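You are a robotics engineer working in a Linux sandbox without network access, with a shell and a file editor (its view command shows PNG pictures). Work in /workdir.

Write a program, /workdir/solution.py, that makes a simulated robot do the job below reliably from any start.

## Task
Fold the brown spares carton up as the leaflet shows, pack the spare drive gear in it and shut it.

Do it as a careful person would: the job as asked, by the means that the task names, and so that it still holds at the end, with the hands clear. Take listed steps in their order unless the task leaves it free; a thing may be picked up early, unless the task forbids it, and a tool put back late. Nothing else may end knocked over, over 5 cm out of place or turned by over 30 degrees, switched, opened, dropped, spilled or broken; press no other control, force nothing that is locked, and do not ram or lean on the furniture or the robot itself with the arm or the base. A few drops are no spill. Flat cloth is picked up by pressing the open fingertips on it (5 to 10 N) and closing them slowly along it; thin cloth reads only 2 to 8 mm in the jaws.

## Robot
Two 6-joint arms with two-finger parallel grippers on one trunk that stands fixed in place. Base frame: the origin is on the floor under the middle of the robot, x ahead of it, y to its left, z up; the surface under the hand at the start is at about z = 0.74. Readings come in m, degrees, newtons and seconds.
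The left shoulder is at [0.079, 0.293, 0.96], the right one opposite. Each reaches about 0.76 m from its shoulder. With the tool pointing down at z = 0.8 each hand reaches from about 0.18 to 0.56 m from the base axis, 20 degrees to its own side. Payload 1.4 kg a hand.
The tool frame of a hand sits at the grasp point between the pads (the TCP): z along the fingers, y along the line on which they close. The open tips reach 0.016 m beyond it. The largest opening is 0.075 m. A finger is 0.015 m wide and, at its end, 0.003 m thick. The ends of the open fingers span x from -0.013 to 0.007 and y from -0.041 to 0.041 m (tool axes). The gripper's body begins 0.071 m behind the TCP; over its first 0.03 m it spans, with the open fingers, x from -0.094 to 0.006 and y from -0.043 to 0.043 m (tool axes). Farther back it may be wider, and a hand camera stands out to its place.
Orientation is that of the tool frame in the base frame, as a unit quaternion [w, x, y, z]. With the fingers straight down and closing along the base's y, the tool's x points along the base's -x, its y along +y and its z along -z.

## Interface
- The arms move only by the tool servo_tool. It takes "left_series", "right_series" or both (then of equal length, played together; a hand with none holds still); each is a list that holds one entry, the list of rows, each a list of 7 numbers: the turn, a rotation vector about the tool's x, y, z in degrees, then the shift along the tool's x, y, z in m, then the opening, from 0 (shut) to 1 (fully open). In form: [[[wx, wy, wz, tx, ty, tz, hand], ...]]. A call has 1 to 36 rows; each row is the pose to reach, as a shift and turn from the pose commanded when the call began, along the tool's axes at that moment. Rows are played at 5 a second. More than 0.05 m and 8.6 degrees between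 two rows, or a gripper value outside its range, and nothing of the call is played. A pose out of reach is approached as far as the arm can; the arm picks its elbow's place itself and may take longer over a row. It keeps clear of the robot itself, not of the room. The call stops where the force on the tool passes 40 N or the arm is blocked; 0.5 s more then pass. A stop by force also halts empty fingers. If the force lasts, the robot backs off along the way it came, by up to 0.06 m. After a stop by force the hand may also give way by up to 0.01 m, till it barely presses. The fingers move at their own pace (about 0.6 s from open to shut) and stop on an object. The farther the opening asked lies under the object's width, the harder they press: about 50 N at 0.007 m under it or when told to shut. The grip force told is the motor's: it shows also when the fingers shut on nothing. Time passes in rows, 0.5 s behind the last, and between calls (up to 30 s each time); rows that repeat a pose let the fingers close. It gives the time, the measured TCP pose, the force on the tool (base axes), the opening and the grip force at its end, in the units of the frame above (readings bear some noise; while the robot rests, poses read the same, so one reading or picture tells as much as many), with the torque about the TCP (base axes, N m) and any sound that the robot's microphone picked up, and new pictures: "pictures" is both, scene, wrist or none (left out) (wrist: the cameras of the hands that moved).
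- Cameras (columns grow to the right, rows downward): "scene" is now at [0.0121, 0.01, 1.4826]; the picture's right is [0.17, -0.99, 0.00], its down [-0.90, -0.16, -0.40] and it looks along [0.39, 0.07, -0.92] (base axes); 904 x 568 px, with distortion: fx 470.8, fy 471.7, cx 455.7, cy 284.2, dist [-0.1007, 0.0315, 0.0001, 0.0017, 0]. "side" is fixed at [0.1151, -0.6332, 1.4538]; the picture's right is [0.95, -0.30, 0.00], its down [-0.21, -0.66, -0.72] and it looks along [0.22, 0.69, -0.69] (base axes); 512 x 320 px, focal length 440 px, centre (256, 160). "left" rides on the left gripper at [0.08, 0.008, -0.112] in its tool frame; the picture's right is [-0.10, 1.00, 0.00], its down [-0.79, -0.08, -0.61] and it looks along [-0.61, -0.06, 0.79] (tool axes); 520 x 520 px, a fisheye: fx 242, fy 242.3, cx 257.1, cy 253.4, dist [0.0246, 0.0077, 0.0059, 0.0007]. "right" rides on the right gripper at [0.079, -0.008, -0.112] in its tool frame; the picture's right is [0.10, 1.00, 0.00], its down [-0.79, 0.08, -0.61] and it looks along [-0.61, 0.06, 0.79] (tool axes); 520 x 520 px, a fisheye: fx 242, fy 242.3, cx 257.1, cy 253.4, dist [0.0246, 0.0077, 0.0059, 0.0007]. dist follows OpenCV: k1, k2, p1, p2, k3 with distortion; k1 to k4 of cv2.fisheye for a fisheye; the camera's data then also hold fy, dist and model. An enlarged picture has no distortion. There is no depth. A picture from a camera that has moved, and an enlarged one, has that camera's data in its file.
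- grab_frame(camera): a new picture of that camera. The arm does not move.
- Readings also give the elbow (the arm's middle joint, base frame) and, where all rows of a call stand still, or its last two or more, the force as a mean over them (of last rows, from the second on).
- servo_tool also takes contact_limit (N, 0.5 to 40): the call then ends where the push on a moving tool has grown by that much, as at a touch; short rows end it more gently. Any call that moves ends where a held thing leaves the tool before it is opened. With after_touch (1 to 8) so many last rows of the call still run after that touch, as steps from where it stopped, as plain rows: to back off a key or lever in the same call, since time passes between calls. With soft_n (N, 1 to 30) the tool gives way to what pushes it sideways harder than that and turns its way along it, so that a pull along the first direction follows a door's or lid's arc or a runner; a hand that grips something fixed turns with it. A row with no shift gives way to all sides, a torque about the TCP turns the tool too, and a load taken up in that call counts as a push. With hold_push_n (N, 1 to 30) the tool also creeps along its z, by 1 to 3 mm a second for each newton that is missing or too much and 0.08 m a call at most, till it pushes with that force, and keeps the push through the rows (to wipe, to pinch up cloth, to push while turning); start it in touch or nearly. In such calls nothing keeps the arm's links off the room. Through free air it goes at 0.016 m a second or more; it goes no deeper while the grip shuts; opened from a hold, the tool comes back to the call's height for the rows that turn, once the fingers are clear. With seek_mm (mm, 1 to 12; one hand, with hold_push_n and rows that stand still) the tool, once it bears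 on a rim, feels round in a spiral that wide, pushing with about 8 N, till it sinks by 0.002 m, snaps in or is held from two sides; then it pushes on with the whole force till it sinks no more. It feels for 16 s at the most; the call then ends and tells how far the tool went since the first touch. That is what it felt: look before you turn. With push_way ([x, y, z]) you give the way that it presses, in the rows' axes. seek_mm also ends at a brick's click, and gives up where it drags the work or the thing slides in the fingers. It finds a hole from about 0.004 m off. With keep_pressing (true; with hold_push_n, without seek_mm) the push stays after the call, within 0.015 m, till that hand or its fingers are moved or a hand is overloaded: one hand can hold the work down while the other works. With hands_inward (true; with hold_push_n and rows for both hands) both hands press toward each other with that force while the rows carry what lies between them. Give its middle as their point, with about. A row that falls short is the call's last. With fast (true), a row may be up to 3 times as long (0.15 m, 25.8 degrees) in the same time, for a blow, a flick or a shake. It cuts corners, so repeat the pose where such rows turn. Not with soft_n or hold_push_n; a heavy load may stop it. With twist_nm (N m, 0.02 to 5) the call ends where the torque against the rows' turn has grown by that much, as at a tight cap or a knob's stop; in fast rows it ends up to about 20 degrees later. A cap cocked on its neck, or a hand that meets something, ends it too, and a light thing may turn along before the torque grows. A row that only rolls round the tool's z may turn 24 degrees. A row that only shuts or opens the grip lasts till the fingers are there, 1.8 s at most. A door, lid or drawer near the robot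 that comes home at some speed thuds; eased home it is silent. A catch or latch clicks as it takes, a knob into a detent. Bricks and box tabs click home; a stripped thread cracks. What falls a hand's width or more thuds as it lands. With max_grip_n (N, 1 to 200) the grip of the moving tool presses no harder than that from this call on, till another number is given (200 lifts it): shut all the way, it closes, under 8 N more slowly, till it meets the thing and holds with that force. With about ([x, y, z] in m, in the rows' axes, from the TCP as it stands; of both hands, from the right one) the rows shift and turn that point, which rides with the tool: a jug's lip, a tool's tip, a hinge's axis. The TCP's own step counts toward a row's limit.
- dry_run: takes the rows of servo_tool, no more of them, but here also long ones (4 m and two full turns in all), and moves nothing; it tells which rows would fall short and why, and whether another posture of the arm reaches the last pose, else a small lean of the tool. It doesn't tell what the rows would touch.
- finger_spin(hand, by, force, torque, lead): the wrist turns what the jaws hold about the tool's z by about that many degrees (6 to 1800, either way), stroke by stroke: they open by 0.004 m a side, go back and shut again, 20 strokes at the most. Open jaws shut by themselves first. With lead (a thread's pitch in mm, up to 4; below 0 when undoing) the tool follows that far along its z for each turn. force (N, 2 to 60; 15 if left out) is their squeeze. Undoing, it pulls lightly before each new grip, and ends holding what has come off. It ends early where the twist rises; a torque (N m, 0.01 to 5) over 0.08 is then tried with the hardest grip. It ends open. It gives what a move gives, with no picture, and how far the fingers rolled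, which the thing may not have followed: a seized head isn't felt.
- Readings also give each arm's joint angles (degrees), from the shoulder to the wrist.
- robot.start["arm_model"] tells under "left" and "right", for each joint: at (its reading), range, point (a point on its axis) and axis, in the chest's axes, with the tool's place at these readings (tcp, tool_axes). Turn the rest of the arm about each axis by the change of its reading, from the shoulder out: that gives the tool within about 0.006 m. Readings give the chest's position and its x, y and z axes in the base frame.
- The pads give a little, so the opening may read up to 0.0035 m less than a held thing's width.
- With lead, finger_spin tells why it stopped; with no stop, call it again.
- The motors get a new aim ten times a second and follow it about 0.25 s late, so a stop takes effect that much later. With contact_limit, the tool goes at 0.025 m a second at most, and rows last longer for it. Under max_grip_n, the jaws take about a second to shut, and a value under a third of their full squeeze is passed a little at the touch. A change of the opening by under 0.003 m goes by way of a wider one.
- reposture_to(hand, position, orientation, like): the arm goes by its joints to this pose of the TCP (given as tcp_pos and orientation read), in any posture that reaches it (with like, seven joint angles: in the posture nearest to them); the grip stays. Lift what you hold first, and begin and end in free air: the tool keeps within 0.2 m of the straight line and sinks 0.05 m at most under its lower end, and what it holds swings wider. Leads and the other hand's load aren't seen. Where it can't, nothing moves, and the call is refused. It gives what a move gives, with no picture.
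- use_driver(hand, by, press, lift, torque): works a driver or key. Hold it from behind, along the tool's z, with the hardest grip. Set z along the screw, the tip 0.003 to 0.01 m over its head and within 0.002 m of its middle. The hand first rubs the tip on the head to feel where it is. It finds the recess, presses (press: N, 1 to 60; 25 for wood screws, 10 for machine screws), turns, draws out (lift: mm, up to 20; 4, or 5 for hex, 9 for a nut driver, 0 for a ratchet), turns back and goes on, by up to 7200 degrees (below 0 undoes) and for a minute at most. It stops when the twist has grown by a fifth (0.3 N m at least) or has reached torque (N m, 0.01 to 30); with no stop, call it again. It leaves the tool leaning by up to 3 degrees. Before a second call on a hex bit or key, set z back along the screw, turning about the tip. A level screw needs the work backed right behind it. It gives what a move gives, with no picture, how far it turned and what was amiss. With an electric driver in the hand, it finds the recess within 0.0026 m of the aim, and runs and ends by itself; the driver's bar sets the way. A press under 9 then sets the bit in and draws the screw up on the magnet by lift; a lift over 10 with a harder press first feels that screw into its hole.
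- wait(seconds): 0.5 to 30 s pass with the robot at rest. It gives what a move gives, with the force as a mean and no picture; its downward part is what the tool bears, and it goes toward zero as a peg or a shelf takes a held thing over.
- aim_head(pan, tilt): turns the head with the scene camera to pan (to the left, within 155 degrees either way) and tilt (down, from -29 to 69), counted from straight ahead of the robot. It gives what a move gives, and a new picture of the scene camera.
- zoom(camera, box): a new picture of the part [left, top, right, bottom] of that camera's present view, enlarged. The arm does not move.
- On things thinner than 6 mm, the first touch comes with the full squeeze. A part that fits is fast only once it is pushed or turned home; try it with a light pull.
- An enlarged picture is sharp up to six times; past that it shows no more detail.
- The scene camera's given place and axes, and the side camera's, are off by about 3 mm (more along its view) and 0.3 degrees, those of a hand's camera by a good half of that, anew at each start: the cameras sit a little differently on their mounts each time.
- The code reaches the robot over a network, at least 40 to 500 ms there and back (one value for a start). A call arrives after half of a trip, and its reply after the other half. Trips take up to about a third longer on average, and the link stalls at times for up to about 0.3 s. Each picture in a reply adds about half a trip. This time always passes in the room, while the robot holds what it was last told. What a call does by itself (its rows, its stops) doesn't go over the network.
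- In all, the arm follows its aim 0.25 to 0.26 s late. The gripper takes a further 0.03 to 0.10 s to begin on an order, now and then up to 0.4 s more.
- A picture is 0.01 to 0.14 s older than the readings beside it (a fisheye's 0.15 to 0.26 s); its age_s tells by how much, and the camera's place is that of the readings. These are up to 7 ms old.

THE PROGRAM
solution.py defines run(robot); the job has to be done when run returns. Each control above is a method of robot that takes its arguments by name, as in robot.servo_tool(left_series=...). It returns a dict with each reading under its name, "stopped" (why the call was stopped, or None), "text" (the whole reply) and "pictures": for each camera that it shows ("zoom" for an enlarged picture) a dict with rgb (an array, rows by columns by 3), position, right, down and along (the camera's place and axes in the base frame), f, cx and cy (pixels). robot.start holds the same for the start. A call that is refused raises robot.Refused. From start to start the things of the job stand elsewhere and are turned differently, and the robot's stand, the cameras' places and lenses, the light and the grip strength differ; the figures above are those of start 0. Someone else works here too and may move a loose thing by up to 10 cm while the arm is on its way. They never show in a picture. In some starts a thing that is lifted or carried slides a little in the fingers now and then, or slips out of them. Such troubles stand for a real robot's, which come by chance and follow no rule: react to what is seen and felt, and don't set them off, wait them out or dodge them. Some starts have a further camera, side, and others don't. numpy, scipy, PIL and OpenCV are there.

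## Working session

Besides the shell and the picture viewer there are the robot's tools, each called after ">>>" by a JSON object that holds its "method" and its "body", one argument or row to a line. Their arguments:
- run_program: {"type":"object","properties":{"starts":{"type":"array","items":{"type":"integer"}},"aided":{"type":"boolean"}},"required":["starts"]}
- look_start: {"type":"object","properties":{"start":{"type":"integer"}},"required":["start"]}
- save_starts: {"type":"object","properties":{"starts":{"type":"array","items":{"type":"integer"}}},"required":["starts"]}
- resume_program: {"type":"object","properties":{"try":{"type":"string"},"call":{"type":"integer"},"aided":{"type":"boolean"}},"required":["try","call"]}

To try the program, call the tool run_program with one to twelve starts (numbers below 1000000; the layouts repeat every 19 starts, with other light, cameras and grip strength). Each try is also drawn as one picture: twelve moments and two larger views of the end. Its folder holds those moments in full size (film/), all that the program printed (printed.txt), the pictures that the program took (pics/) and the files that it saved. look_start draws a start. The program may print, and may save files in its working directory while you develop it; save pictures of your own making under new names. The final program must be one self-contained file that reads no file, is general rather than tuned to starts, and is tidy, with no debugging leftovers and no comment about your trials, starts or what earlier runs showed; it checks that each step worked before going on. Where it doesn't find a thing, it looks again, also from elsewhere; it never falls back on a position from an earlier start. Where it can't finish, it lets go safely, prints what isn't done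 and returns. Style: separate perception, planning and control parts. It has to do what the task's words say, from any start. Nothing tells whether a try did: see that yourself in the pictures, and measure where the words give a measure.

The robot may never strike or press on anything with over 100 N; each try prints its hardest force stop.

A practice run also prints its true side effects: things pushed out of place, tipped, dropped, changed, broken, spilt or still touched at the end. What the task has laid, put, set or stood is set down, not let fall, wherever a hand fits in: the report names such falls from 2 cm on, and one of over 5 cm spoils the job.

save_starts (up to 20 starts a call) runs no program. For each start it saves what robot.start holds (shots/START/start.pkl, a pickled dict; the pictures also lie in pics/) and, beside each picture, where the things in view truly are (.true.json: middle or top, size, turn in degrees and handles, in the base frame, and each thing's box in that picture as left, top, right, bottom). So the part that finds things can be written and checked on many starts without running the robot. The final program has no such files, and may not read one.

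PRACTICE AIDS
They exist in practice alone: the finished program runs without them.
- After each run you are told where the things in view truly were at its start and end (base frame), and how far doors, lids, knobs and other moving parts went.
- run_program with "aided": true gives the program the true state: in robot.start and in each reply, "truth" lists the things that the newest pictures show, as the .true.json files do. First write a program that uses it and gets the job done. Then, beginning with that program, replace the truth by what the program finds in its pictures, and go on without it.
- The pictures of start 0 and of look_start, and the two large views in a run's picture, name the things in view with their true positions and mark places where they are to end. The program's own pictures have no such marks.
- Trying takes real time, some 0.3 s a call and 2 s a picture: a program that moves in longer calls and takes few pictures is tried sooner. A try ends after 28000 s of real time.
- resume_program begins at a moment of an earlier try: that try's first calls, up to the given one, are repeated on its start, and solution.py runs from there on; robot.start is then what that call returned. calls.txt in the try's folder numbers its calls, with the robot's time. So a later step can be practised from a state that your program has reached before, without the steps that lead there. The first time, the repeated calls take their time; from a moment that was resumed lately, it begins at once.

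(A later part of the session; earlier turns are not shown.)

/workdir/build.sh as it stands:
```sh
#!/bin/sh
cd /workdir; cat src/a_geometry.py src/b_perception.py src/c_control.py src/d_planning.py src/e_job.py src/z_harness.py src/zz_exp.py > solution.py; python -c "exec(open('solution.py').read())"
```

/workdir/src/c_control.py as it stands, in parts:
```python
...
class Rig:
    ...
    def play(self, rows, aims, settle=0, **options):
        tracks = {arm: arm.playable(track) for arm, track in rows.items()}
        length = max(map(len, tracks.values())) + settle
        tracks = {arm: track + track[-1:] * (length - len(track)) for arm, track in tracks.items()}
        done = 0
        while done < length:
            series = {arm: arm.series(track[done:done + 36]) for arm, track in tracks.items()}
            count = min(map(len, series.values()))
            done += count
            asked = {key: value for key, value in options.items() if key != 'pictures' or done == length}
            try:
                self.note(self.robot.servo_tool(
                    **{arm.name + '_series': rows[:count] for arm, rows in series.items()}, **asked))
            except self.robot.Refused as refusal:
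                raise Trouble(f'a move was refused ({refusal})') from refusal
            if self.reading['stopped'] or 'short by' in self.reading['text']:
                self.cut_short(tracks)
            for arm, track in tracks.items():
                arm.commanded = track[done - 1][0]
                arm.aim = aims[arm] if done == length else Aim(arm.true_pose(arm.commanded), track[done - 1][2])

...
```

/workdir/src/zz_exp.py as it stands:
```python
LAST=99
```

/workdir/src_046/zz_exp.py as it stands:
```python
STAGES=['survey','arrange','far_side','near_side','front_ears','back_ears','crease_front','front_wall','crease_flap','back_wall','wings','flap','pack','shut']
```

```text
truly, at the end (base frame, m): brown spares carton middle [0.375, -0.249, 0.741], turned 142.0 degrees; spare drive gear middle [0.483, -0.01, 0.759], turned 154.0 degrees; brown spares carton inside top [0.374, -0.25, 0.743], turned 142.0 degrees; brown spares carton back wall middle [0.321, -0.319, 0.741], turned to -0.0 degrees (shut 90.0, open 0.0); brown spares carton lid middle [0.269, -0.386, 0.741], turned to -0.0 degrees (shut 90.0, open 0.0); brown spares carton right back ear middle [0.24, -0.254, 0.741], turned to 0.0 degrees (shut 90.0, open 0.0); brown spares carton right lid wing middle [0.195, -0.332, 0.741], turned to 0.0 degrees (shut 90.0, open 0.0); brown spares carton left back ear middle [0.404, -0.381, 0.741], turned to 0.0 degrees (shut 90.0, open 0.0); brown spares carton left lid wing middle [0.341, -0.444, 0.741], turned to 0.0 degrees (shut 90.0, open 0.0); brown spares carton lid flap middle [0.221, -0.448, 0.741], turned to -0.0 degrees (shut 90.0, open 0.0); brown spares carton right side middle [0.293, -0.185, 0.741], turned to -0.0 degrees (shut 90.0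, open 0.0); brown spares carton left side middle [0.458, -0.312, 0.741], turned to -0.0 degrees (shut 90.0, open 0.0); brown spares carton front wall middle [0.43, -0.178, 0.741], turned to -0.0 degrees (shut 90.0, open 0.0); brown spares carton right front ear middle [0.347, -0.116, 0.741], turned to -0.0 degrees (shut 90.0, open 0.0); brown spares carton left front ear middle [0.511, -0.243, 0.741], turned to -0.0 degrees (shut 90.0, open 0.0); brown spares carton wall top middle [0.449, -0.153, 0.741], turned to -0.0 degrees (shut 90.0, open 0.0)
truly, parts that move: brown spares carton back wall turns from 90 (shut) to 0 (open) degrees: -0 at the start, -0 to -0 on the way, -0 at the end; brown spares carton lid turns from 90 (shut) to 0 (open) degrees: -0 at the start, -0 to -0 on the way, -0 at the end; brown spares carton right back ear turns from 90 (shut) to 0 (open) degrees: 0 at the start, 0 to 0 on the way, 0 at the end; brown spares carton right lid wing turns from 90 (shut) to 0 (open) degrees: 0 at the start, 0 to 0 on the way, 0 at the end; brown spares carton left back ear turns from 90 (shut) to 0 (open) degrees: 0 at the start, 0 to 0 on the way, 0 at the end; brown spares carton left lid wing turns from 90 (shut) to 0 (open) degrees: 0 at the start, 0 to 0 on the way, 0 at the end; brown spares carton lid flap turns from 90 (shut) to 0 (open) degrees: -0 at the start, -0 to -0 on the way, -0 at the end; brown spares carton right side turns from 90 (shut) to 0 (open) degrees: -0 at the start, -0 to -0 on the way, -0 at the end
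0 FAILED Trouble('a move was refused (series must be a list of 1 entries)')
end 0 0.0

start 18: the program ran to its end; ended at 0 s after 1 calls; force stops 0; side effects: none; picture: runs/047_start18/film.png
truly, at the start (base frame, m): brown spares carton middle [0.304, -0.043, 0.741], turned 147.0 degrees; spare drive gear middle [0.536, 0.06, 0.759], turned -103.0 degrees; brown spares carton inside top [0.303, -0.044, 0.743], turned 147.0 degrees; brown spares carton right front ear middle [0.264, 0.087, 0.741], turned to -0.0 degrees (shut 90.0, open 0.0); brown spares carton inner wall middle [0.385, 0.084, 0.741], turned to -0.0 degrees (shut 90.0, open 0.0); brown spares carton wall top middle [0.369, 0.058, 0.741], turned to -0.0 degrees (shut 90.0, open 0.0); brown spares carton front wall middle [0.352, 0.032, 0.741], turned to -0.0 degrees (shut 90.0, open 0.0); brown spares carton right side middle [0.217, 0.013, 0.741], turned to -0.0 degrees (shut 90.0, open 0.0); brown spares carton left back ear middle [0.345, -0.173, 0.741], turned to 0.0 degrees (shut 90.0, open 0.0); brown spares carton back wall middle [0.256, -0.118, 0.741], turned to -0.0 degrees (shut 90.0, open 0.0); brown spares carton left lid wing middle [0.287, -0.241, 0.741], turned to 0.0 degrees (shut 90.0, open 0.0); brown spares carton left front ear middle [0.439, -0.025, 0.741], turned to -0.0 degrees (shut 90.0, open 0.0); brown spares carton lid middle [0.211, -0.189, 0.741], turned to -0.0 degrees (shut 90.0, open 0.0); brown spares carton left side middle [0.392, -0.099, 0.741], turned to -0.0 degrees (shut 90.0, open 0.0); brown spares carton lid flap middle [0.168, -0.256, 0.741], turned to -0.0 degrees (shut 90.0, open 0.0); brown spares carton right back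 ear middle [0.169, -0.061, 0.741], turned to 0.0 degrees (shut 90.0, open 0.0)
truly, at the end (base frame, m): brown spares carton middle [0.304, -0.043, 0.741], turned 147.0 degrees; spare drive gear middle [0.536, 0.06, 0.759], turned -103.0 degrees; brown spares carton inside top [0.303, -0.044, 0.743], turned 147.0 degrees; brown spares carton right front ear middle [0.264, 0.087, 0.741], turned to -0.0 degrees (shut 90.0, open 0.0); brown spares carton inner wall middle [0.385, 0.084, 0.741], turned to -0.0 degrees (shut 90.0, open 0.0); brown spares carton wall top middle [0.369, 0.058, 0.741], turned to -0.0 degrees (shut 90.0, open 0.0); brown spares carton front wall middle [0.352, 0.032, 0.741], turned to -0.0 degrees (shut 90.0, open 0.0); brown spares carton right side middle [0.217, 0.013, 0.741], turned to -0.0 degrees (shut 90.0, open 0.0); brown spares carton left back ear middle [0.345, -0.173, 0.741], turned to 0.0 degrees (shut 90.0, open 0.0); brown spares carton back wall middle [0.256, -0.118, 0.741], turned to -0.0 degrees (shut 90.0, open 0.0); brown spares carton left lid wing middle [0.287, -0.241, 0.741], turned to 0.0 degrees (shut 90.0, open 0.0); brown spares carton left front ear middle [0.439, -0.025, 0.741], turned to -0.0 degrees (shut 90.0, open 0.0); brown spares carton lid middle [0.211, -0.189, 0.741], turned to -0.0 degrees (shut 90.0, open 0.0); brown spares carton left side middle [0.392, -0.099, 0.741], turned to -0.0 degrees (shut 90.0, open 0.0); brown spares carton lid flap middle [0.168, -0.256, 0.741], turned to -0.0 degrees (shut 90.0, open 0.0); brown spares carton right back ear middle [0.169, -0.061, 0.741], turned to 0.0 degrees (shut 90.0, open 0.0)
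truly, parts that move: brown spares carton right front ear turns from 90 (shut) to 0 (open) degrees: -0 at the start, -0 to -0 on the way, -0 at the end; brown spares carton inner wall turns from 90 (shut) to 0 (open) degrees: -0 at the start, -0 to -0 on the way, -0 at the end; brown spares carton wall top turns from 90 (shut) to 0 (open) degrees: -0 at the start, -0 to -0 on the way, -0 at the end; brown spares carton front wall turns from 90 (shut) to 0 (open) degrees: -0 at the start, -0 to -0 on the way, -0 at the end; brown spares carton right side turns from 90 (shut) to 0 (open) degrees: -0 at the start, -0 to -0 on the way, -0 at the end; brown spares carton left back ear turns from 90 (shut) to 0 (open) degrees: 0 at the start, 0 to 0 on the way, 0 at the end; brown spares carton back wall turns from 90 (shut) to 0 (open) degrees: -0 at the start, -0 to -0 on the way, -0 at the end; brown spares carton left lid wing turns from 90 (shut) to 0 (open) degrees: 0 at the start, 0 to 0 on the way, 0 at the end
0 FAILED Trouble('a move was refused (series must be a list of 1 entries)')
end 0 0.0

start 4: the program ran to its end; ended at 0 s after 1 calls; force stops 0; side effects: none; picture: runs/047_start4/film.png
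truly, at the start (base frame, m): brown spares carton middle [0.289, -0.092, 0.741], turned 165.0 degrees; spare drive gear middle [0.236, 0.158, 0.759], turned -142.0 degrees; brown spares carton inside top [0.288, -0.094, 0.743], turned 165.0 degrees; brown spares carton back wall middle [0.266, -0.178, 0.741], turned to -0.0 degrees (shut 90.0, open 0.0); brown spares carton left back ear middle [0.367, -0.203, 0.741], turned to 0.0 degrees (shut 90.0, open 0.0); brown spares carton left side middle [0.389, -0.118, 0.741], turned to -0.0 degrees (shut 90.0, open 0.0); brown spares carton lid middle [0.245, -0.26, 0.741], turned to -0.0 degrees (shut 90.0, open 0.0); brown spares carton left lid wing middle [0.334, -0.285, 0.741], turned to 0.0 degrees (shut 90.0, open 0.0); brown spares carton right back ear middle [0.166, -0.151, 0.741], turned to 0.0 degrees (shut 90.0, open 0.0); brown spares carton right front ear middle [0.21, 0.019, 0.741], turned to -0.0 degrees (shut 90.0, open 0.0); brown spares carton inner wall middle [0.326, 0.054, 0.741], turned to -0.0 degrees (shut 90.0, open 0.0); brown spares carton right side middle [0.188, -0.066, 0.741], turned to -0.0 degrees (shut 90.0, open 0.0); brown spares carton wall top middle [0.319, 0.024, 0.741], turned to -0.0 degrees (shut 90.0, open 0.0); brown spares carton front wall middle [0.311, -0.006, 0.741], turned to -0.0 degrees (shut 90.0, open 0.0); brown spares carton left front ear middle [0.411, -0.033, 0.741], turned to -0.0 degrees (shut 90.0, open 0.0); brown spares carton right lid wing middle [0.155, -0.239, 0.741], turned to 0.0 degrees (shut 90.0, open 0.0)
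truly, at the end (base frame, m): brown spares carton middle [0.289, -0.092, 0.741], turned 165.0 degrees; spare drive gear middle [0.236, 0.158, 0.759], turned -142.0 degrees; brown spares carton inside top [0.288, -0.094, 0.743], turned 165.0 degrees; brown spares carton back wall middle [0.266, -0.178, 0.741], turned to -0.0 degrees (shut 90.0, open 0.0); brown spares carton left back ear middle [0.367, -0.203, 0.741], turned to 0.0 degrees (shut 90.0, open 0.0); brown spares carton left side middle [0.389, -0.118, 0.741], turned to -0.0 degrees (shut 90.0, open 0.0); brown spares carton lid middle [0.245, -0.26, 0.741], turned to -0.0 degrees (shut 90.0, open 0.0); brown spares carton left lid wing middle [0.334, -0.285, 0.741], turned to 0.0 degrees (shut 90.0, open 0.0); brown spares carton right back ear middle [0.166, -0.151, 0.741], turned to 0.0 degrees (shut 90.0, open 0.0); brown spares carton right front ear middle [0.21, 0.019, 0.741], turned to -0.0 degrees (shut 90.0, open 0.0); brown spares carton inner wall middle [0.326, 0.054, 0.741], turned to -0.0 degrees (shut 90.0, open 0.0); brown spares carton right side middle [0.188, -0.066, 0.741], turned to -0.0 degrees (shut 90.0, open 0.0); brown spares carton wall top middle [0.319, 0.024, 0.741], turned to -0.0 degrees (shut 90.0, open 0.0); brown spares carton front wall middle [0.311, -0.006, 0.741], turned to -0.0 degrees (shut 90.0, open 0.0); brown spares carton left front ear middle [0.411, -0.033, 0.741], turned to -0.0 degrees (shut 90.0, open 0.0); brown spares carton right lid wing middle [0.155, -0.239, 0.741], turned to 0.0 degrees (shut 90.0, open 0.0)
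truly, parts that move: brown spares carton back wall turns from 90 (shut) to 0 (open) degrees: -0 at the start, -0 to -0 on the way, -0 at the end; brown spares carton left back ear turns from 90 (shut) to 0 (open) degrees: 0 at the start, 0 to 0 on the way, 0 at the end; brown spares carton left side turns from 90 (shut) to 0 (open) degrees: -0 at the start, -0 to -0 on the way, -0 at the end; brown spares carton lid turns from 90 (shut) to 0 (open) degrees: -0 at the start, -0 to -0 on the way, -0 at the end; brown spares carton left lid wing turns from 90 (shut) to 0 (open) degrees: 0 at the start, 0 to 0 on the way, 0 at the end; brown spares carton right back ear turns from 90 (shut) to 0 (open) degrees: 0 at the start, 0 to 0 on the way, 0 at the end; brown spares carton right front ear turns from 90 (shut) to 0 (open) degrees: -0 at the start, -0 to -0 on the way, -0 at the end; brown spares carton inner wall turns from 90 (shut) to 0 (open) degrees: -0 at the start, -0 to -0 on the way, -0 at the end
0 FAILED Trouble('a move was refused (series must be a list of 1 entries)')
end 0 0.0

start 0: the program ran to its end; ended at 0 s after 1 calls; force stops 0; side effects: none; picture: runs/047_start0/film.png
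truly, at the start (base frame, m): brown spares carton middle [0.26, -0.002, 0.741], turned -152.0 degrees; spare drive gear middle [0.468, 0.241, 0.759], turned 99.0 degrees; brown spares carton inside top [0.261, -0.004, 0.743], turned -152.0 degrees; brown spares carton left front ear middle [0.31, 0.124, 0.741], turned to -0.0 degrees (shut 90.0, open 0.0); brown spares carton back wall middle [0.302, -0.081, 0.741], turned to -0.0 degrees (shut 90.0, open 0.0); brown spares carton left side middle [0.352, 0.047, 0.741], turned to -0.0 degrees (shut 90.0, open 0.0); brown spares carton right back ear middle [0.21, -0.129, 0.741], turned to 0.0 degrees (shut 90.0, open 0.0); brown spares carton right side middle [0.168, -0.052, 0.741], turned to -0.0 degrees (shut 90.0, open 0.0); brown spares carton lid middle [0.342, -0.155, 0.741], turned to -0.0 degrees (shut 90.0, open 0.0); brown spares carton wall top middle [0.203, 0.104, 0.741], turned to -0.0 degrees (shut 90.0, open 0.0); brown spares carton inner wall middle [0.189, 0.13, 0.741], turned to -0.0 degrees (shut 90.0, open 0.0); brown spares carton front wall middle [0.218, 0.076, 0.741], turned to -0.0 degrees (shut 90.0, open 0.0); brown spares carton right lid wing middle [0.263, -0.201, 0.741], turned to 0.0 degrees (shut 90.0, open 0.0); brown spares carton left back ear middle [0.393, -0.03, 0.741], turned to 0.0 degrees (shut 90.0, open 0.0); brown spares carton left lid wing middle [0.425, -0.114, 0.741], turned to 0.0 degrees (shut 90.0, open 0.0); brown spares carton right front ear middle [0.127, 0.026, 0.741], turned to -0.0 degrees (shut 90.0, open 0.0)
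truly, at the end (base frame, m): brown spares carton middle [0.26, -0.002, 0.741], turned -152.0 degrees; spare drive gear middle [0.468, 0.241, 0.759], turned 99.0 degrees; brown spares carton inside top [0.261, -0.004, 0.743], turned -152.0 degrees; brown spares carton left front ear middle [0.31, 0.124, 0.741], turned to -0.0 degrees (shut 90.0, open 0.0); brown spares carton back wall middle [0.302, -0.081, 0.741], turned to -0.0 degrees (shut 90.0, open 0.0); brown spares carton left side middle [0.352, 0.047, 0.741], turned to -0.0 degrees (shut 90.0, open 0.0); brown spares carton right back ear middle [0.21, -0.129, 0.741], turned to 0.0 degrees (shut 90.0, open 0.0); brown spares carton right side middle [0.168, -0.052, 0.741], turned to -0.0 degrees (shut 90.0, open 0.0); brown spares carton lid middle [0.342, -0.155, 0.741], turned to -0.0 degrees (shut 90.0, open 0.0); brown spares carton wall top middle [0.203, 0.104, 0.741], turned to -0.0 degrees (shut 90.0, open 0.0); brown spares carton inner wall middle [0.189, 0.13, 0.741], turned to -0.0 degrees (shut 90.0, open 0.0); brown spares carton front wall middle [0.218, 0.076, 0.741], turned to -0.0 degrees (shut 90.0, open 0.0); brown spares carton right lid wing middle [0.263, -0.201, 0.741], turned to 0.0 degrees (shut 90.0, open 0.0); brown spares carton left back ear middle [0.393, -0.03, 0.741], turned to 0.0 degrees (shut 90.0, open 0.0); brown spares carton left lid wing middle [0.425, -0.114, 0.741], turned to 0.0 degrees (shut 90.0, open 0.0); brown spares carton right front ear middle [0.127, 0.026, 0.741], turned to -0.0 degrees (shut 90.0, open 0.0)
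truly, parts that move: brown spares carton left front ear turns from 90 (shut) to 0 (open) degrees: -0 at the start, -0 to -0 on the way, -0 at the end; brown spares carton back wall turns from 90 (shut) to 0 (open) degrees: -0 at the start, -0 to -0 on the way, -0 at the end; brown spares carton left side turns from 90 (shut) to 0 (open) degrees: -0 at the start, -0 to -0 on the way, -0 at the end; brown spares carton right back ear turns from 90 (shut) to 0 (open) degrees: 0 at the start, 0 to 0 on the way, 0 at the end; brown spares carton right side turns from 90 (shut) to 0 (open) degrees: -0 at the start, -0 to -0 on the way, -0 at the end; brown spares carton lid turns from 90 (shut) to 0 (open) degrees: -0 at the start, -0 to -0 on the way, -0 at the end; brown spares carton wall top turns from 90 (shut) to 0 (open) degrees: -0 at the start, -0 to -0 on the way, -0 at the end; brown spares carton inner wall turns from 90 (shut) to 0 (open) degrees: -0 at the start, -0 to -0 on the way, -0 at the end
0 FAILED Trouble('a move was refused (series must be a list of 1 entries)')
end 0 0.0

start 15: the program ran to its end; ended at 0 s after 1 calls; force stops 0; side effects: none; picture: runs/047_start15/film.png
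truly, at the start (base frame, m): brown spares carton middle [0.251, -0.08, 0.741], turned 161.0 degrees; spare drive gear middle [0.507, 0.183, 0.759], turned -136.0 degrees; brown spares carton inside top [0.25, -0.082, 0.743], turned 161.0 degrees; brown spares carton left side middle [0.349, -0.114, 0.741], turned to -0.0 degrees (shut 90.0, open 0.0); brown spares carton left back ear middle [0.321, -0.197, 0.741], turned to 0.0 degrees (shut 90.0, open 0.0); brown spares carton back wall middle [0.222, -0.165, 0.741], turned to -0.0 degrees (shut 90.0, open 0.0); brown spares carton left front ear middle [0.377, -0.031, 0.741], turned to -0.0 degrees (shut 90.0, open 0.0); brown spares carton front wall middle [0.279, 0.004, 0.741], turned to -0.0 degrees (shut 90.0, open 0.0); brown spares carton left lid wing middle [0.282, -0.277, 0.741], turned to 0.0 degrees (shut 90.0, open 0.0); brown spares carton wall top middle [0.289, 0.033, 0.741], turned to -0.0 degrees (shut 90.0, open 0.0); brown spares carton lid middle [0.195, -0.245, 0.741], turned to -0.0 degrees (shut 90.0, open 0.0); brown spares carton right side middle [0.152, -0.047, 0.741], turned to -0.0 degrees (shut 90.0, open 0.0); brown spares carton right back ear middle [0.124, -0.13, 0.741], turned to 0.0 degrees (shut 90.0, open 0.0); brown spares carton inner wall middle [0.299, 0.062, 0.741], turned to -0.0 degrees (shut 90.0, open 0.0); brown spares carton right front ear middle [0.18, 0.036, 0.741], turned to -0.0 degrees (shut 90.0, open 0.0); brown spares carton lid flap middle [0.17, -0.32, 0.741], turned to -0.0 degrees (shut 90.0, open 0.0)
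truly, at the end (base frame, m): brown spares carton middle [0.251, -0.08, 0.741], turned 161.0 degrees; spare drive gear middle [0.507, 0.183, 0.759], turned -136.0 degrees; brown spares carton inside top [0.25, -0.082, 0.743], turned 161.0 degrees; brown spares carton left side middle [0.349, -0.114, 0.741], turned to -0.0 degrees (shut 90.0, open 0.0); brown spares carton left back ear middle [0.321, -0.197, 0.741], turned to 0.0 degrees (shut 90.0, open 0.0); brown spares carton back wall middle [0.222, -0.165, 0.741], turned to -0.0 degrees (shut 90.0, open 0.0); brown spares carton left front ear middle [0.377, -0.031, 0.741], turned to -0.0 degrees (shut 90.0, open 0.0); brown spares carton front wall middle [0.279, 0.004, 0.741], turned to -0.0 degrees (shut 90.0, open 0.0); brown spares carton left lid wing middle [0.282, -0.277, 0.741], turned to 0.0 degrees (shut 90.0, open 0.0); brown spares carton wall top middle [0.289, 0.033, 0.741], turned to -0.0 degrees (shut 90.0, open 0.0); brown spares carton lid middle [0.195, -0.245, 0.741], turned to -0.0 degrees (shut 90.0, open 0.0); brown spares carton right side middle [0.152, -0.047, 0.741], turned to -0.0 degrees (shut 90.0, open 0.0); brown spares carton right back ear middle [0.124, -0.13, 0.741], turned to 0.0 degrees (shut 90.0, open 0.0); brown spares carton inner wall middle [0.299, 0.062, 0.741], turned to -0.0 degrees (shut 90.0, open 0.0); brown spares carton right front ear middle [0.18, 0.036, 0.741], turned to -0.0 degrees (shut 90.0, open 0.0); brown spares carton lid flap middle [0.17, -0.32, 0.741], turned to -0.0 degrees (shut 90.0, open 0.0)
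truly, parts that move: brown spares carton left side turns from 90 (shut) to 0 (open) degrees: -0 at the start, -0 to -0 on the way, -0 at the end; brown spares carton left back ear turns from 90 (shut) to 0 (open) degrees: 0 at the start, 0 to 0 on the way, 0 at the end; brown spares carton back wall turns from 90 (shut) to 0 (open) degrees: -0 at the start, -0 to -0 on the way, -0 at the end; brown spares carton left front ear turns from 90 (shut) to 0 (open) degrees: -0 at the start, -0 to -0 on the way, -0 at the end; brown spares carton front wall turns from 90 (shut) to 0 (open) degrees: -0 at the start, -0 to -0 on the way, -0 at the end; brown spares carton left lid wing turns from 90 (shut) to 0 (open) degrees: 0 at the start, 0 to 0 on the way, 0 at the end; brown spares carton wall top turns from 90 (shut) to 0 (open) degrees: -0 at the start, -0 to -0 on the way, -0 at the end; brown spares carton lid turns from 90 (shut) to 0 (open) degrees: -0 at the start, -0 to -0 on the way, -0 at the end
0 FAILED Trouble('a move was refused (series must be a list of 1 entries)')
end 0 0.0

start 11: the program ran to its end; ended at 0 s after 1 calls; force stops 0; side effects: none; picture: runs/047_start11/film.png
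truly, at the start (base frame, m): brown spares carton middle [0.333, -0.169, 0.741], turned -174.0 degrees; spare drive gear middle [0.332, 0.069, 0.759], turned 55.0 degrees; brown spares carton inside top [0.333, -0.171, 0.743], turned -174.0 degrees; brown spares carton right back ear middle [0.238, -0.267, 0.741], turned to 0.0 degrees (shut 90.0, open 0.0); brown spares carton back wall middle [0.342, -0.258, 0.741], turned to -0.0 degrees (shut 90.0, open 0.0); brown spares carton right lid wing middle [0.259, -0.354, 0.741], turned to 0.0 degrees (shut 90.0, open 0.0); brown spares carton lid middle [0.35, -0.342, 0.741], turned to -0.0 degrees (shut 90.0, open 0.0); brown spares carton right side middle [0.229, -0.18, 0.741], turned to -0.0 degrees (shut 90.0, open 0.0); brown spares carton left back ear middle [0.445, -0.246, 0.741], turned to 0.0 degrees (shut 90.0, open 0.0); brown spares carton left lid wing middle [0.442, -0.335, 0.741], turned to 0.0 degrees (shut 90.0, open 0.0); brown spares carton lid flap middle [0.358, -0.42, 0.741], turned to -0.0 degrees (shut 90.0, open 0.0); brown spares carton left side middle [0.436, -0.159, 0.741], turned to -0.0 degrees (shut 90.0, open 0.0); brown spares carton right front ear middle [0.22, -0.093, 0.741], turned to -0.0 degrees (shut 90.0, open 0.0); brown spares carton front wall middle [0.324, -0.08, 0.741], turned to -0.0 degrees (shut 90.0, open 0.0); brown spares carton wall top middle [0.32, -0.05, 0.741], turned to -0.0 degrees (shut 90.0, open 0.0); brown spares carton left front ear middle [0.427, -0.071, 0.741], turned to -0.0 degrees (shut 90.0, open 0.0)
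truly, at the end (base frame, m): brown spares carton middle [0.333, -0.169, 0.741], turned -174.0 degrees; spare drive gear middle [0.332, 0.069, 0.759], turned 55.0 degrees; brown spares carton inside top [0.333, -0.171, 0.743], turned -174.0 degrees; brown spares carton right back ear middle [0.238, -0.267, 0.741], turned to 0.0 degrees (shut 90.0, open 0.0); brown spares carton back wall middle [0.342, -0.258, 0.741], turned to -0.0 degrees (shut 90.0, open 0.0); brown spares carton right lid wing middle [0.259, -0.354, 0.741], turned to 0.0 degrees (shut 90.0, open 0.0); brown spares carton lid middle [0.35, -0.342, 0.741], turned to -0.0 degrees (shut 90.0, open 0.0); brown spares carton right side middle [0.229, -0.18, 0.741], turned to -0.0 degrees (shut 90.0, open 0.0); brown spares carton left back ear middle [0.445, -0.246, 0.741], turned to 0.0 degrees (shut 90.0, open 0.0); brown spares carton left lid wing middle [0.442, -0.335, 0.741], turned to 0.0 degrees (shut 90.0, open 0.0); brown spares carton lid flap middle [0.358, -0.42, 0.741], turned to -0.0 degrees (shut 90.0, open 0.0); brown spares carton left side middle [0.436, -0.159, 0.741], turned to -0.0 degrees (shut 90.0, open 0.0); brown spares carton right front ear middle [0.22, -0.093, 0.741], turned to -0.0 degrees (shut 90.0, open 0.0); brown spares carton front wall middle [0.324, -0.08, 0.741], turned to -0.0 degrees (shut 90.0, open 0.0); brown spares carton wall top middle [0.32, -0.05, 0.741], turned to -0.0 degrees (shut 90.0, open 0.0); brown spares carton left front ear middle [0.427, -0.071, 0.741], turned to -0.0 degrees (shut 90.0, open 0.0)
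truly, parts that move: brown spares carton right back ear turns from 90 (shut) to 0 (open) degrees: 0 at the start, 0 to 0 on the way, 0 at the end; brown spares carton back wall turns from 90 (shut) to 0 (open) degrees: -0 at the start, -0 to -0 on the way, -0 at the end; brown spares carton right lid wing turns from 90 (shut) to 0 (open) degrees: 0 at the start, 0 to 0 on the way, 0 at the end; brown spares carton lid turns from 90 (shut) to 0 (open) degrees: -0 at the start, -0 to -0 on the way, -0 at the end; brown spares carton right side turns from 90 (shut) to 0 (open) degrees: -0 at the start, -0 to -0 on the way, -0 at the end; brown spares carton left back ear turns from 90 (shut) to 0 (open) degrees: 0 at the start, 0 to 0 on the way, 0 at the end; brown spares carton left lid wing turns from 90 (shut) to 0 (open) degrees: 0 at the start, 0 to 0 on the way, 0 at the end; brown spares carton lid flap turns from 90 (shut) to 0 (open) degrees: -0 at the start, -0 to -0 on the way, -0 at the end
0 FAILED Trouble('a move was refused (series must be a list of 1 entries)')
end 0 0.0

start 6: the program ran to its end; ended at 0 s after 1 calls; force stops 0; side effects: none; picture: runs/047_start6/film.png
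truly, at the start (base frame, m): brown spares carton middle [0.318, -0.17, 0.741], turned -164.0 degrees; spare drive gear middle [0.334, 0.087, 0.759], turned 73.0 degrees; brown spares carton inside top [0.318, -0.171, 0.743], turned -164.0 degrees; brown spares carton inner wall middle [0.276, -0.025, 0.741], turned to -0.0 degrees (shut 90.0, open 0.0); brown spares carton back wall middle [0.343, -0.255, 0.741], turned to -0.0 degrees (shut 90.0, open 0.0); brown spares carton wall top middle [0.284, -0.054, 0.741], turned to -0.0 degrees (shut 90.0, open 0.0); brown spares carton right back ear middle [0.242, -0.283, 0.741], turned to 0.0 degrees (shut 90.0, open 0.0); brown spares carton left front ear middle [0.393, -0.056, 0.741], turned to -0.0 degrees (shut 90.0, open 0.0); brown spares carton right side middle [0.218, -0.199, 0.741], turned to -0.0 degrees (shut 90.0, open 0.0); brown spares carton lid middle [0.366, -0.336, 0.741], turned to -0.0 degrees (shut 90.0, open 0.0); brown spares carton front wall middle [0.293, -0.084, 0.741], turned to -0.0 degrees (shut 90.0, open 0.0); brown spares carton right lid wing middle [0.279, -0.364, 0.741], turned to 0.0 degrees (shut 90.0, open 0.0); brown spares carton left back ear middle [0.442, -0.225, 0.741], turned to 0.0 degrees (shut 90.0, open 0.0); brown spares carton left side middle [0.418, -0.14, 0.741], turned to -0.0 degrees (shut 90.0, open 0.0); brown spares carton left lid wing middle [0.455, -0.313, 0.741], turned to 0.0 degrees (shut 90.0, open 0.0); brown spares carton right front ear middle [0.194, -0.114, 0.741], turned to -0.0 degrees (shut 90.0, open 0.0)
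truly, at the end (base frame, m): brown spares carton middle [0.318, -0.17, 0.741], turned -164.0 degrees; spare drive gear middle [0.334, 0.087, 0.759], turned 73.0 degrees; brown spares carton inside top [0.318, -0.171, 0.743], turned -164.0 degrees; brown spares carton inner wall middle [0.276, -0.025, 0.741], turned to -0.0 degrees (shut 90.0, open 0.0); brown spares carton back wall middle [0.343, -0.255, 0.741], turned to -0.0 degrees (shut 90.0, open 0.0); brown spares carton wall top middle [0.284, -0.054, 0.741], turned to -0.0 degrees (shut 90.0, open 0.0); brown spares carton right back ear middle [0.242, -0.283, 0.741], turned to 0.0 degrees (shut 90.0, open 0.0); brown spares carton left front ear middle [0.393, -0.056, 0.741], turned to -0.0 degrees (shut 90.0, open 0.0); brown spares carton right side middle [0.218, -0.199, 0.741], turned to -0.0 degrees (shut 90.0, open 0.0); brown spares carton lid middle [0.366, -0.336, 0.741], turned to -0.0 degrees (shut 90.0, open 0.0); brown spares carton front wall middle [0.293, -0.084, 0.741], turned to -0.0 degrees (shut 90.0, open 0.0); brown spares carton right lid wing middle [0.279, -0.364, 0.741], turned to 0.0 degrees (shut 90.0, open 0.0); brown spares carton left back ear middle [0.442, -0.225, 0.741], turned to 0.0 degrees (shut 90.0, open 0.0); brown spares carton left side middle [0.418, -0.14, 0.741], turned to -0.0 degrees (shut 90.0, open 0.0); brown spares carton left lid wing middle [0.455, -0.313, 0.741], turned to 0.0 degrees (shut 90.0, open 0.0); brown spares carton right front ear middle [0.194, -0.114, 0.741], turned to -0.0 degrees (shut 90.0, open 0.0)
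truly, parts that move: brown spares carton inner wall turns from 90 (shut) to 0 (open) degrees: -0 at the start, -0 to -0 on the way, -0 at the end; brown spares carton back wall turns from 90 (shut) to 0 (open) degrees: -0 at the start, -0 to -0 on the way, -0 at the end; brown spares carton wall top turns from 90 (shut) to 0 (open) degrees: -0 at the start, -0 to -0 on the way, -0 at the end; brown spares carton right back ear turns from 90 (shut) to 0 (open) degrees: 0 at the start, 0 to 0 on the way, 0 at the end; brown spares carton left front ear turns from 90 (shut) to 0 (open) degrees: -0 at the start, -0 to -0 on the way, -0 at the end; brown spares carton right side turns from 90 (shut) to 0 (open) degrees: -0 at the start, -0 to -0 on the way, -0 at the end; brown spares carton lid turns from 90 (shut) to 0 (open) degrees: -0 at the start, -0 to -0 on the way, -0 at the end; brown spares carton front wall turns from 90 (shut) to 0 (open) degrees: -0 at the start, -0 to -0 on the way, -0 at the end
0 FAILED Trouble('a move was refused (series must be a list of 1 entries)')
end 0 0.0

start 1: the program ran to its end; ended at 0 s after 1 calls; force stops 0; side effects: none; picture: runs/047_start1/film.png
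truly, at the start (base frame, m): brown spares carton middle [0.362, -0.127, 0.741], turned 160.0 degrees; spare drive gear middle [0.391, 0.116, 0.759], turned 18.0 degrees; brown spares carton inside top [0.361, -0.129, 0.743], turned 160.0 degrees; brown spares carton back wall middle [0.331, -0.211, 0.741], turned to -0.0 degrees (shut 90.0, open 0.0); brown spares carton lid middle [0.301, -0.29, 0.741], turned to -0.0 degrees (shut 90.0, open 0.0); brown spares carton left back ear middle [0.429, -0.246, 0.741], turned to 0.0 degrees (shut 90.0, open 0.0); brown spares carton right back ear middle [0.234, -0.173, 0.741], turned to 0.0 degrees (shut 90.0, open 0.0); brown spares carton left side middle [0.46, -0.164, 0.741], turned to -0.0 degrees (shut 90.0, open 0.0); brown spares carton left lid wing middle [0.387, -0.325, 0.741], turned to 0.0 degrees (shut 90.0, open 0.0); brown spares carton right side middle [0.264, -0.091, 0.741], turned to -0.0 degrees (shut 90.0, open 0.0); brown spares carton right lid wing middle [0.214, -0.26, 0.741], turned to 0.0 degrees (shut 90.0, open 0.0); brown spares carton front wall middle [0.393, -0.044, 0.741], turned to -0.0 degrees (shut 90.0, open 0.0); brown spares carton lid flap middle [0.274, -0.364, 0.741], turned to -0.0 degrees (shut 90.0, open 0.0); brown spares carton left front ear middle [0.49, -0.082, 0.741], turned to -0.0 degrees (shut 90.0, open 0.0); brown spares carton wall top middle [0.404, -0.015, 0.741], turned to -0.0 degrees (shut 90.0, open 0.0); brown spares carton right front ear middle [0.295, -0.009, 0.741], turned to -0.0 degrees (shut 90.0, open 0.0)
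truly, at the end (base frame, m): brown spares carton middle [0.362, -0.127, 0.741], turned 160.0 degrees; spare drive gear middle [0.391, 0.116, 0.759], turned 18.0 degrees; brown spares carton inside top [0.361, -0.129, 0.743], turned 160.0 degrees; brown spares carton back wall middle [0.331, -0.211, 0.741], turned to -0.0 degrees (shut 90.0, open 0.0); brown spares carton lid middle [0.301, -0.29, 0.741], turned to -0.0 degrees (shut 90.0, open 0.0); brown spares carton left back ear middle [0.429, -0.246, 0.741], turned to 0.0 degrees (shut 90.0, open 0.0); brown spares carton right back ear middle [0.234, -0.173, 0.741], turned to 0.0 degrees (shut 90.0, open 0.0); brown spares carton left side middle [0.46, -0.164, 0.741], turned to -0.0 degrees (shut 90.0, open 0.0); brown spares carton left lid wing middle [0.387, -0.325, 0.741], turned to 0.0 degrees (shut 90.0, open 0.0); brown spares carton right side middle [0.264, -0.091, 0.741], turned to -0.0 degrees (shut 90.0, open 0.0); brown spares carton right lid wing middle [0.214, -0.26, 0.741], turned to 0.0 degrees (shut 90.0, open 0.0); brown spares carton front wall middle [0.393, -0.044, 0.741], turned to -0.0 degrees (shut 90.0, open 0.0); brown spares carton lid flap middle [0.274, -0.364, 0.741], turned to -0.0 degrees (shut 90.0, open 0.0); brown spares carton left front ear middle [0.49, -0.082, 0.741], turned to -0.0 degrees (shut 90.0, open 0.0); brown spares carton wall top middle [0.404, -0.015, 0.741], turned to -0.0 degrees (shut 90.0, open 0.0); brown spares carton right front ear middle [0.295, -0.009, 0.741], turned to -0.0 degrees (shut 90.0, open 0.0)
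truly, parts that move: brown spares carton back wall turns from 90 (shut) to 0 (open) degrees: -0 at the start, -0 to -0 on the way, -0 at the end; brown spares carton lid turns from 90 (shut) to 0 (open) degrees: -0 at the start, -0 to -0 on the way, -0 at the end; brown spares carton left back ear turns from 90 (shut) to 0 (open) degrees: 0 at the start, 0 to 0 on the way, 0 at the end; brown spares carton right back ear turns from 90 (shut) to 0 (open) degrees: 0 at the start, 0 to 0 on the way, 0 at the end; brown spares carton left side turns from 90 (shut) to 0 (open) degrees: -0 at the start, -0 to -0 on the way, -0 at the end; brown spares carton left lid wing turns from 90 (shut) to 0 (open) degrees: 0 at the start, 0 to 0 on the way, 0 at the end; brown spares carton right side turns from 90 (shut) to 0 (open) degrees: -0 at the start, -0 to -0 on the way, -0 at the end; brown spares carton right lid wing turns from 90 (shut) to 0 (open) degrees: 0 at the start, 0 to 0 on the way, 0 at the end
0 FAILED Trouble('a move was refused (series must be a list of 1 entries)')
end 0 0.0
```

```bash
cd /workdir && grep -n "_series" src_046/c_control.py; sed -i "s/arm.name + '_series': rows\[:count\] for/arm.name + '_series': [rows[:count]] for/" src/c_control.py; grep -n "_series" src/c_control.py; grep -n "pictures" src_046/c_control.py src_046/e_job.py | head -20; echo "LAST=3" > src/zz_exp.py; ./build.sh
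```

```text
253:                **{arm.name + '_series': [np.array(s[:count]).tolist()] for arm, s in series.items()},
259:                    **{arm.name + '_series': [rows[:count]] for arm, rows in series.items()}, **asked))
src_046/c_control.py:40:        self.mount = np.linalg.inv(tool_reading(start, name)) @ camera_pose(start['pictures'][name])
src_046/c_control.py:41:        self.drawn_mount, self.brightest = self.mount, start['pictures'][name]['rgb'][..., 1]
src_046/c_control.py:227:        self.scene = robot.start['pictures']['scene']
src_046/c_control.py:251:            last_call = {key: value for key, value in options.items() if key != 'pictures' or done == length}
src_046/c_control.py:312:        picture = self.reading['pictures'][arm.name]
src_046/c_control.py:321:        self.scene = self.robot.grab_frame(camera='scene')['pictures']['scene']
src_046/c_control.py:331:        return self.scene_view(self.robot.zoom(camera='scene', box=box)['pictures']['zoom'])
src_046/c_control.py:335:        picture = self.reading['pictures'][arm.name]
src_046/e_job.py:52:            rig.swing(aims, settle=1, pictures='wrist')
src_046/e_job.py:359:            rig.move({arm: [gear_aim(spot, 45, bearing, lean, 55)]}, settle=2, pictures='wrist')
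```

>>> {"method": "run_program", "body": {
  "starts": [1],
  "aided": true
}}

```text
start 1: the program ran to its end; ended at 156 s after 76 calls; force stops 0; side effects: none; picture: runs/048_start1/film.png
truly, at the start (base frame, m): brown spares carton middle [0.362, -0.127, 0.741], turned 160.0 degrees; spare drive gear middle [0.391, 0.116, 0.759], turned 18.0 degrees; brown spares carton inside top [0.361, -0.129, 0.743], turned 160.0 degrees; brown spares carton back wall middle [0.331, -0.211, 0.741], turned to -0.0 degrees (shut 90.0, open 0.0); brown spares carton lid middle [0.301, -0.29, 0.741], turned to -0.0 degrees (shut 90.0, open 0.0); brown spares carton left back ear middle [0.429, -0.246, 0.741], turned to 0.0 degrees (shut 90.0, open 0.0); brown spares carton right back ear middle [0.234, -0.173, 0.741], turned to 0.0 degrees (shut 90.0, open 0.0); brown spares carton left side middle [0.46, -0.164, 0.741], turned to -0.0 degrees (shut 90.0, open 0.0); brown spares carton left lid wing middle [0.387, -0.325, 0.741], turned to 0.0 degrees (shut 90.0, open 0.0); brown spares carton right side middle [0.264, -0.091, 0.741], turned to -0.0 degrees (shut 90.0, open 0.0); brown spares carton right lid wing middle [0.214, -0.26, 0.741], turned to 0.0 degrees (shut 90.0, open 0.0); brown spares carton front wall middle [0.393, -0.044, 0.741], turned to -0.0 degrees (shut 90.0, open 0.0); brown spares carton lid flap middle [0.274, -0.364, 0.741], turned to -0.0 degrees (shut 90.0, open 0.0); brown spares carton left front ear middle [0.49, -0.082, 0.741], turned to -0.0 degrees (shut 90.0, open 0.0); brown spares carton wall top middle [0.404, -0.015, 0.741], turned to -0.0 degrees (shut 90.0, open 0.0); brown spares carton right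 front ear middle [0.295, -0.009, 0.741], turned to -0.0 degrees (shut 90.0, open 0.0)
truly, at the end (base frame, m): brown spares carton middle [0.295, 0.004, 0.741], turned -180.0 degrees; spare drive gear middle [0.494, 0.318, 0.759], turned 48.0 degrees; brown spares carton inside top [0.295, 0.002, 0.743], turned -180.0 degrees; brown spares carton lid flap middle [0.297, -0.249, 0.742], turned to -0.0 degrees (shut 90.0, open 0.0); brown spares carton lid middle [0.296, -0.169, 0.742], turned to -0.1 degrees (shut 90.0, open 0.0); brown spares carton right lid wing middle [0.204, -0.173, 0.742], turned to -0.0 degrees (shut 90.0, open 0.0); brown spares carton left lid wing middle [0.388, -0.172, 0.742], turned to 0.0 degrees (shut 90.0, open 0.0); brown spares carton inner wall middle [0.294, 0.155, 0.743], turned to 0.9 degrees (shut 90.0, open 0.0); brown spares carton wall top middle [0.295, 0.124, 0.742], turned to 0.8 degrees (shut 90.0, open 0.0); brown spares carton back wall middle [0.296, -0.085, 0.742], turned to 0.1 degrees (shut 90.0, open 0.0); brown spares carton front wall middle [0.295, 0.093, 0.742], turned to 0.1 degrees (shut 90.0, open 0.0); brown spares carton left back ear middle [0.377, -0.083, 0.769], turned to -0.9 degrees (shut 90.0, open 0.0); brown spares carton left front ear middle [0.375, 0.092, 0.769], turned to -0.7 degrees (shut 90.0, open 0.0); brown spares carton right back ear middle [0.192, -0.084, 0.742], turned to 0.4 degrees (shut 90.0, open 0.0); brown spares carton right front ear middle [0.191, 0.091, 0.742], turned to 0.2 degrees (shut 90.0, open 0.0)
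truly, parts that move: brown spares carton back wall turns from 90 (shut) to 0 (open) degrees: -0 at the start, -0 to 0.7 on the way, 0.1 at the end; brown spares carton lid turns from 90 (shut) to 0 (open) degrees: -0 at the start, -0.2 to 1.4 on the way, -0.1 at the end; brown spares carton left back ear turns from 90 (shut) to 0 (open) degrees: 0 at the start, -10.7 to 0.3 on the way, -0.9 at the end; brown spares carton right back ear turns from 90 (shut) to 0 (open) degrees: 0 at the start, 0 to 0.4 on the way, 0.4 at the end; brown spares carton left side turns from 90 (shut) to 0 (open) degrees: -0 at the start, -0 to 139.9 on the way, 82 at the end; brown spares carton left lid wing turns from 90 (shut) to 0 (open) degrees: 0 at the start, 0 to 0 on the way, 0 at the end; brown spares carton right side turns from 90 (shut) to 0 (open) degrees: -0 at the start, -0 to 0.2 on the way, 0.2 at the end; brown spares carton right lid wing turns from 90 (shut) to 0 (open) degrees: 0 at the start, 0 to 0 on the way, -0 at the end
end 76 155.6
```

```bash
cd /workdir; cut -c1-220 runs/048_start1/trace.txt
```

```text
[8] moved? [-0. -0.  0.] | @=(362, -127, 741, 160, 0)
[8] misses [3.2 2.5 2.  1.  2.4] |
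[8] calibrated 5 [ 360.3 -132.2  159.3] |
[10] seen [ 361.5 -132.2  159.3] 0.97  |
[11] CHECKPOINT after finding the blank call 11 t 20.0 | @=(362, -127, 741, 160, 0)
[15] gear near [388.5 109.5] [387.5 112.5] 150 0 gear [391. 116. 759.] t0 |
[17] gripped 29.6 [ 0.4 -0.2  2.7] gear [391. 116. 759.] t0 |
[18] carried 29.6 [-0.3  0.   0.8] gear [494. 318. 759.] t0 |
[19] set gear [494. 318. 759.] t0 |
[21] seen [ 361.6 -132.2  159.3] 0.97  |
[26] moved? [-1. -0.  0.] |
[28] touch right 1.3 12.8 |
[29] touch left -1.0 4.9 |
[33] seen [298.4  -2.  179.8] 0.77  | FW=1 WT=1 IW=1 @=(300, 3, 742, 180, 0)
[42] moved? [ 0.3 -0.1  0. ] |
[42] misses [1.9 1.4 3.6 2.6 1.2 1.4 1.5 1.2 2.9 2.7 3.3 2.4 1.3 1.8 2.2 2.2] |
[42] calibrated 11 [298.8  -2.2 179.4] |
[44] seen [299.1  -2.5 179.4] 0.78  |
[45] CHECKPOINT after laying the blank ready call 45 t 80.0 | FW=1 WT=1 IW=1 @=(300, 3, 742, 180, 0)
[49] touch left -1.4 3.9 |
[51] shut 56.8 60.0 [ 1.9 -2.2 23.5] | FW=0 @=(303, 3, 741, 180, 0)
[52] tilted 51.0 [ 0.5 -0.7 22.4] | LS=35 FW=1 @=(302, 2, 741, 180, 0)
[55] seen [293.9  -3.8 179.6] 0.76 LS~9 | LS=11 FW=0 @=(295, 2, 742, 180, 0)
[59] touch left -0.1 5.2 | @=(295, 2, 741, 180, 0)
[61] shut 55.4 59.4 [-2.1  1.  23.5] | LS=12 @=(298, 2, 741, 180, 0)
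[62] tilted 53.0 [-0.4  0.7 23.1] | LS=48
[65] seen [293.6  -3.8 179.6] 0.76 LS~18 | LS=24 @=(295, 2, 741, 180, 0)
[70] bent tip [-52.8 -31.1  22.6] off [-6.8  1.8  3.6] F [-3.8  0.6 10.8] w 39.8 | LFE=-6 LBE=-6 LS=138
[75] seen [294.2  -1.5 179.7] 0.76 LS~82 LFE~0 LBE~-1 | LFE=-1 LBE=-1 LS=82 @=(295, 4, 741, 180, 0)
[76] CHECKPOINT after raising the far side call 76 t 155.6 | LFE=-1 LBE=-1 LS=82 WT=1 IW=1 @=(295, 4, 741, 180, 0)
```

```bash
cd /workdir && echo "LAST=99" > src/zz_exp.py; ./build.sh; rm -rf runs/047_*
```

```text
(no output)
```

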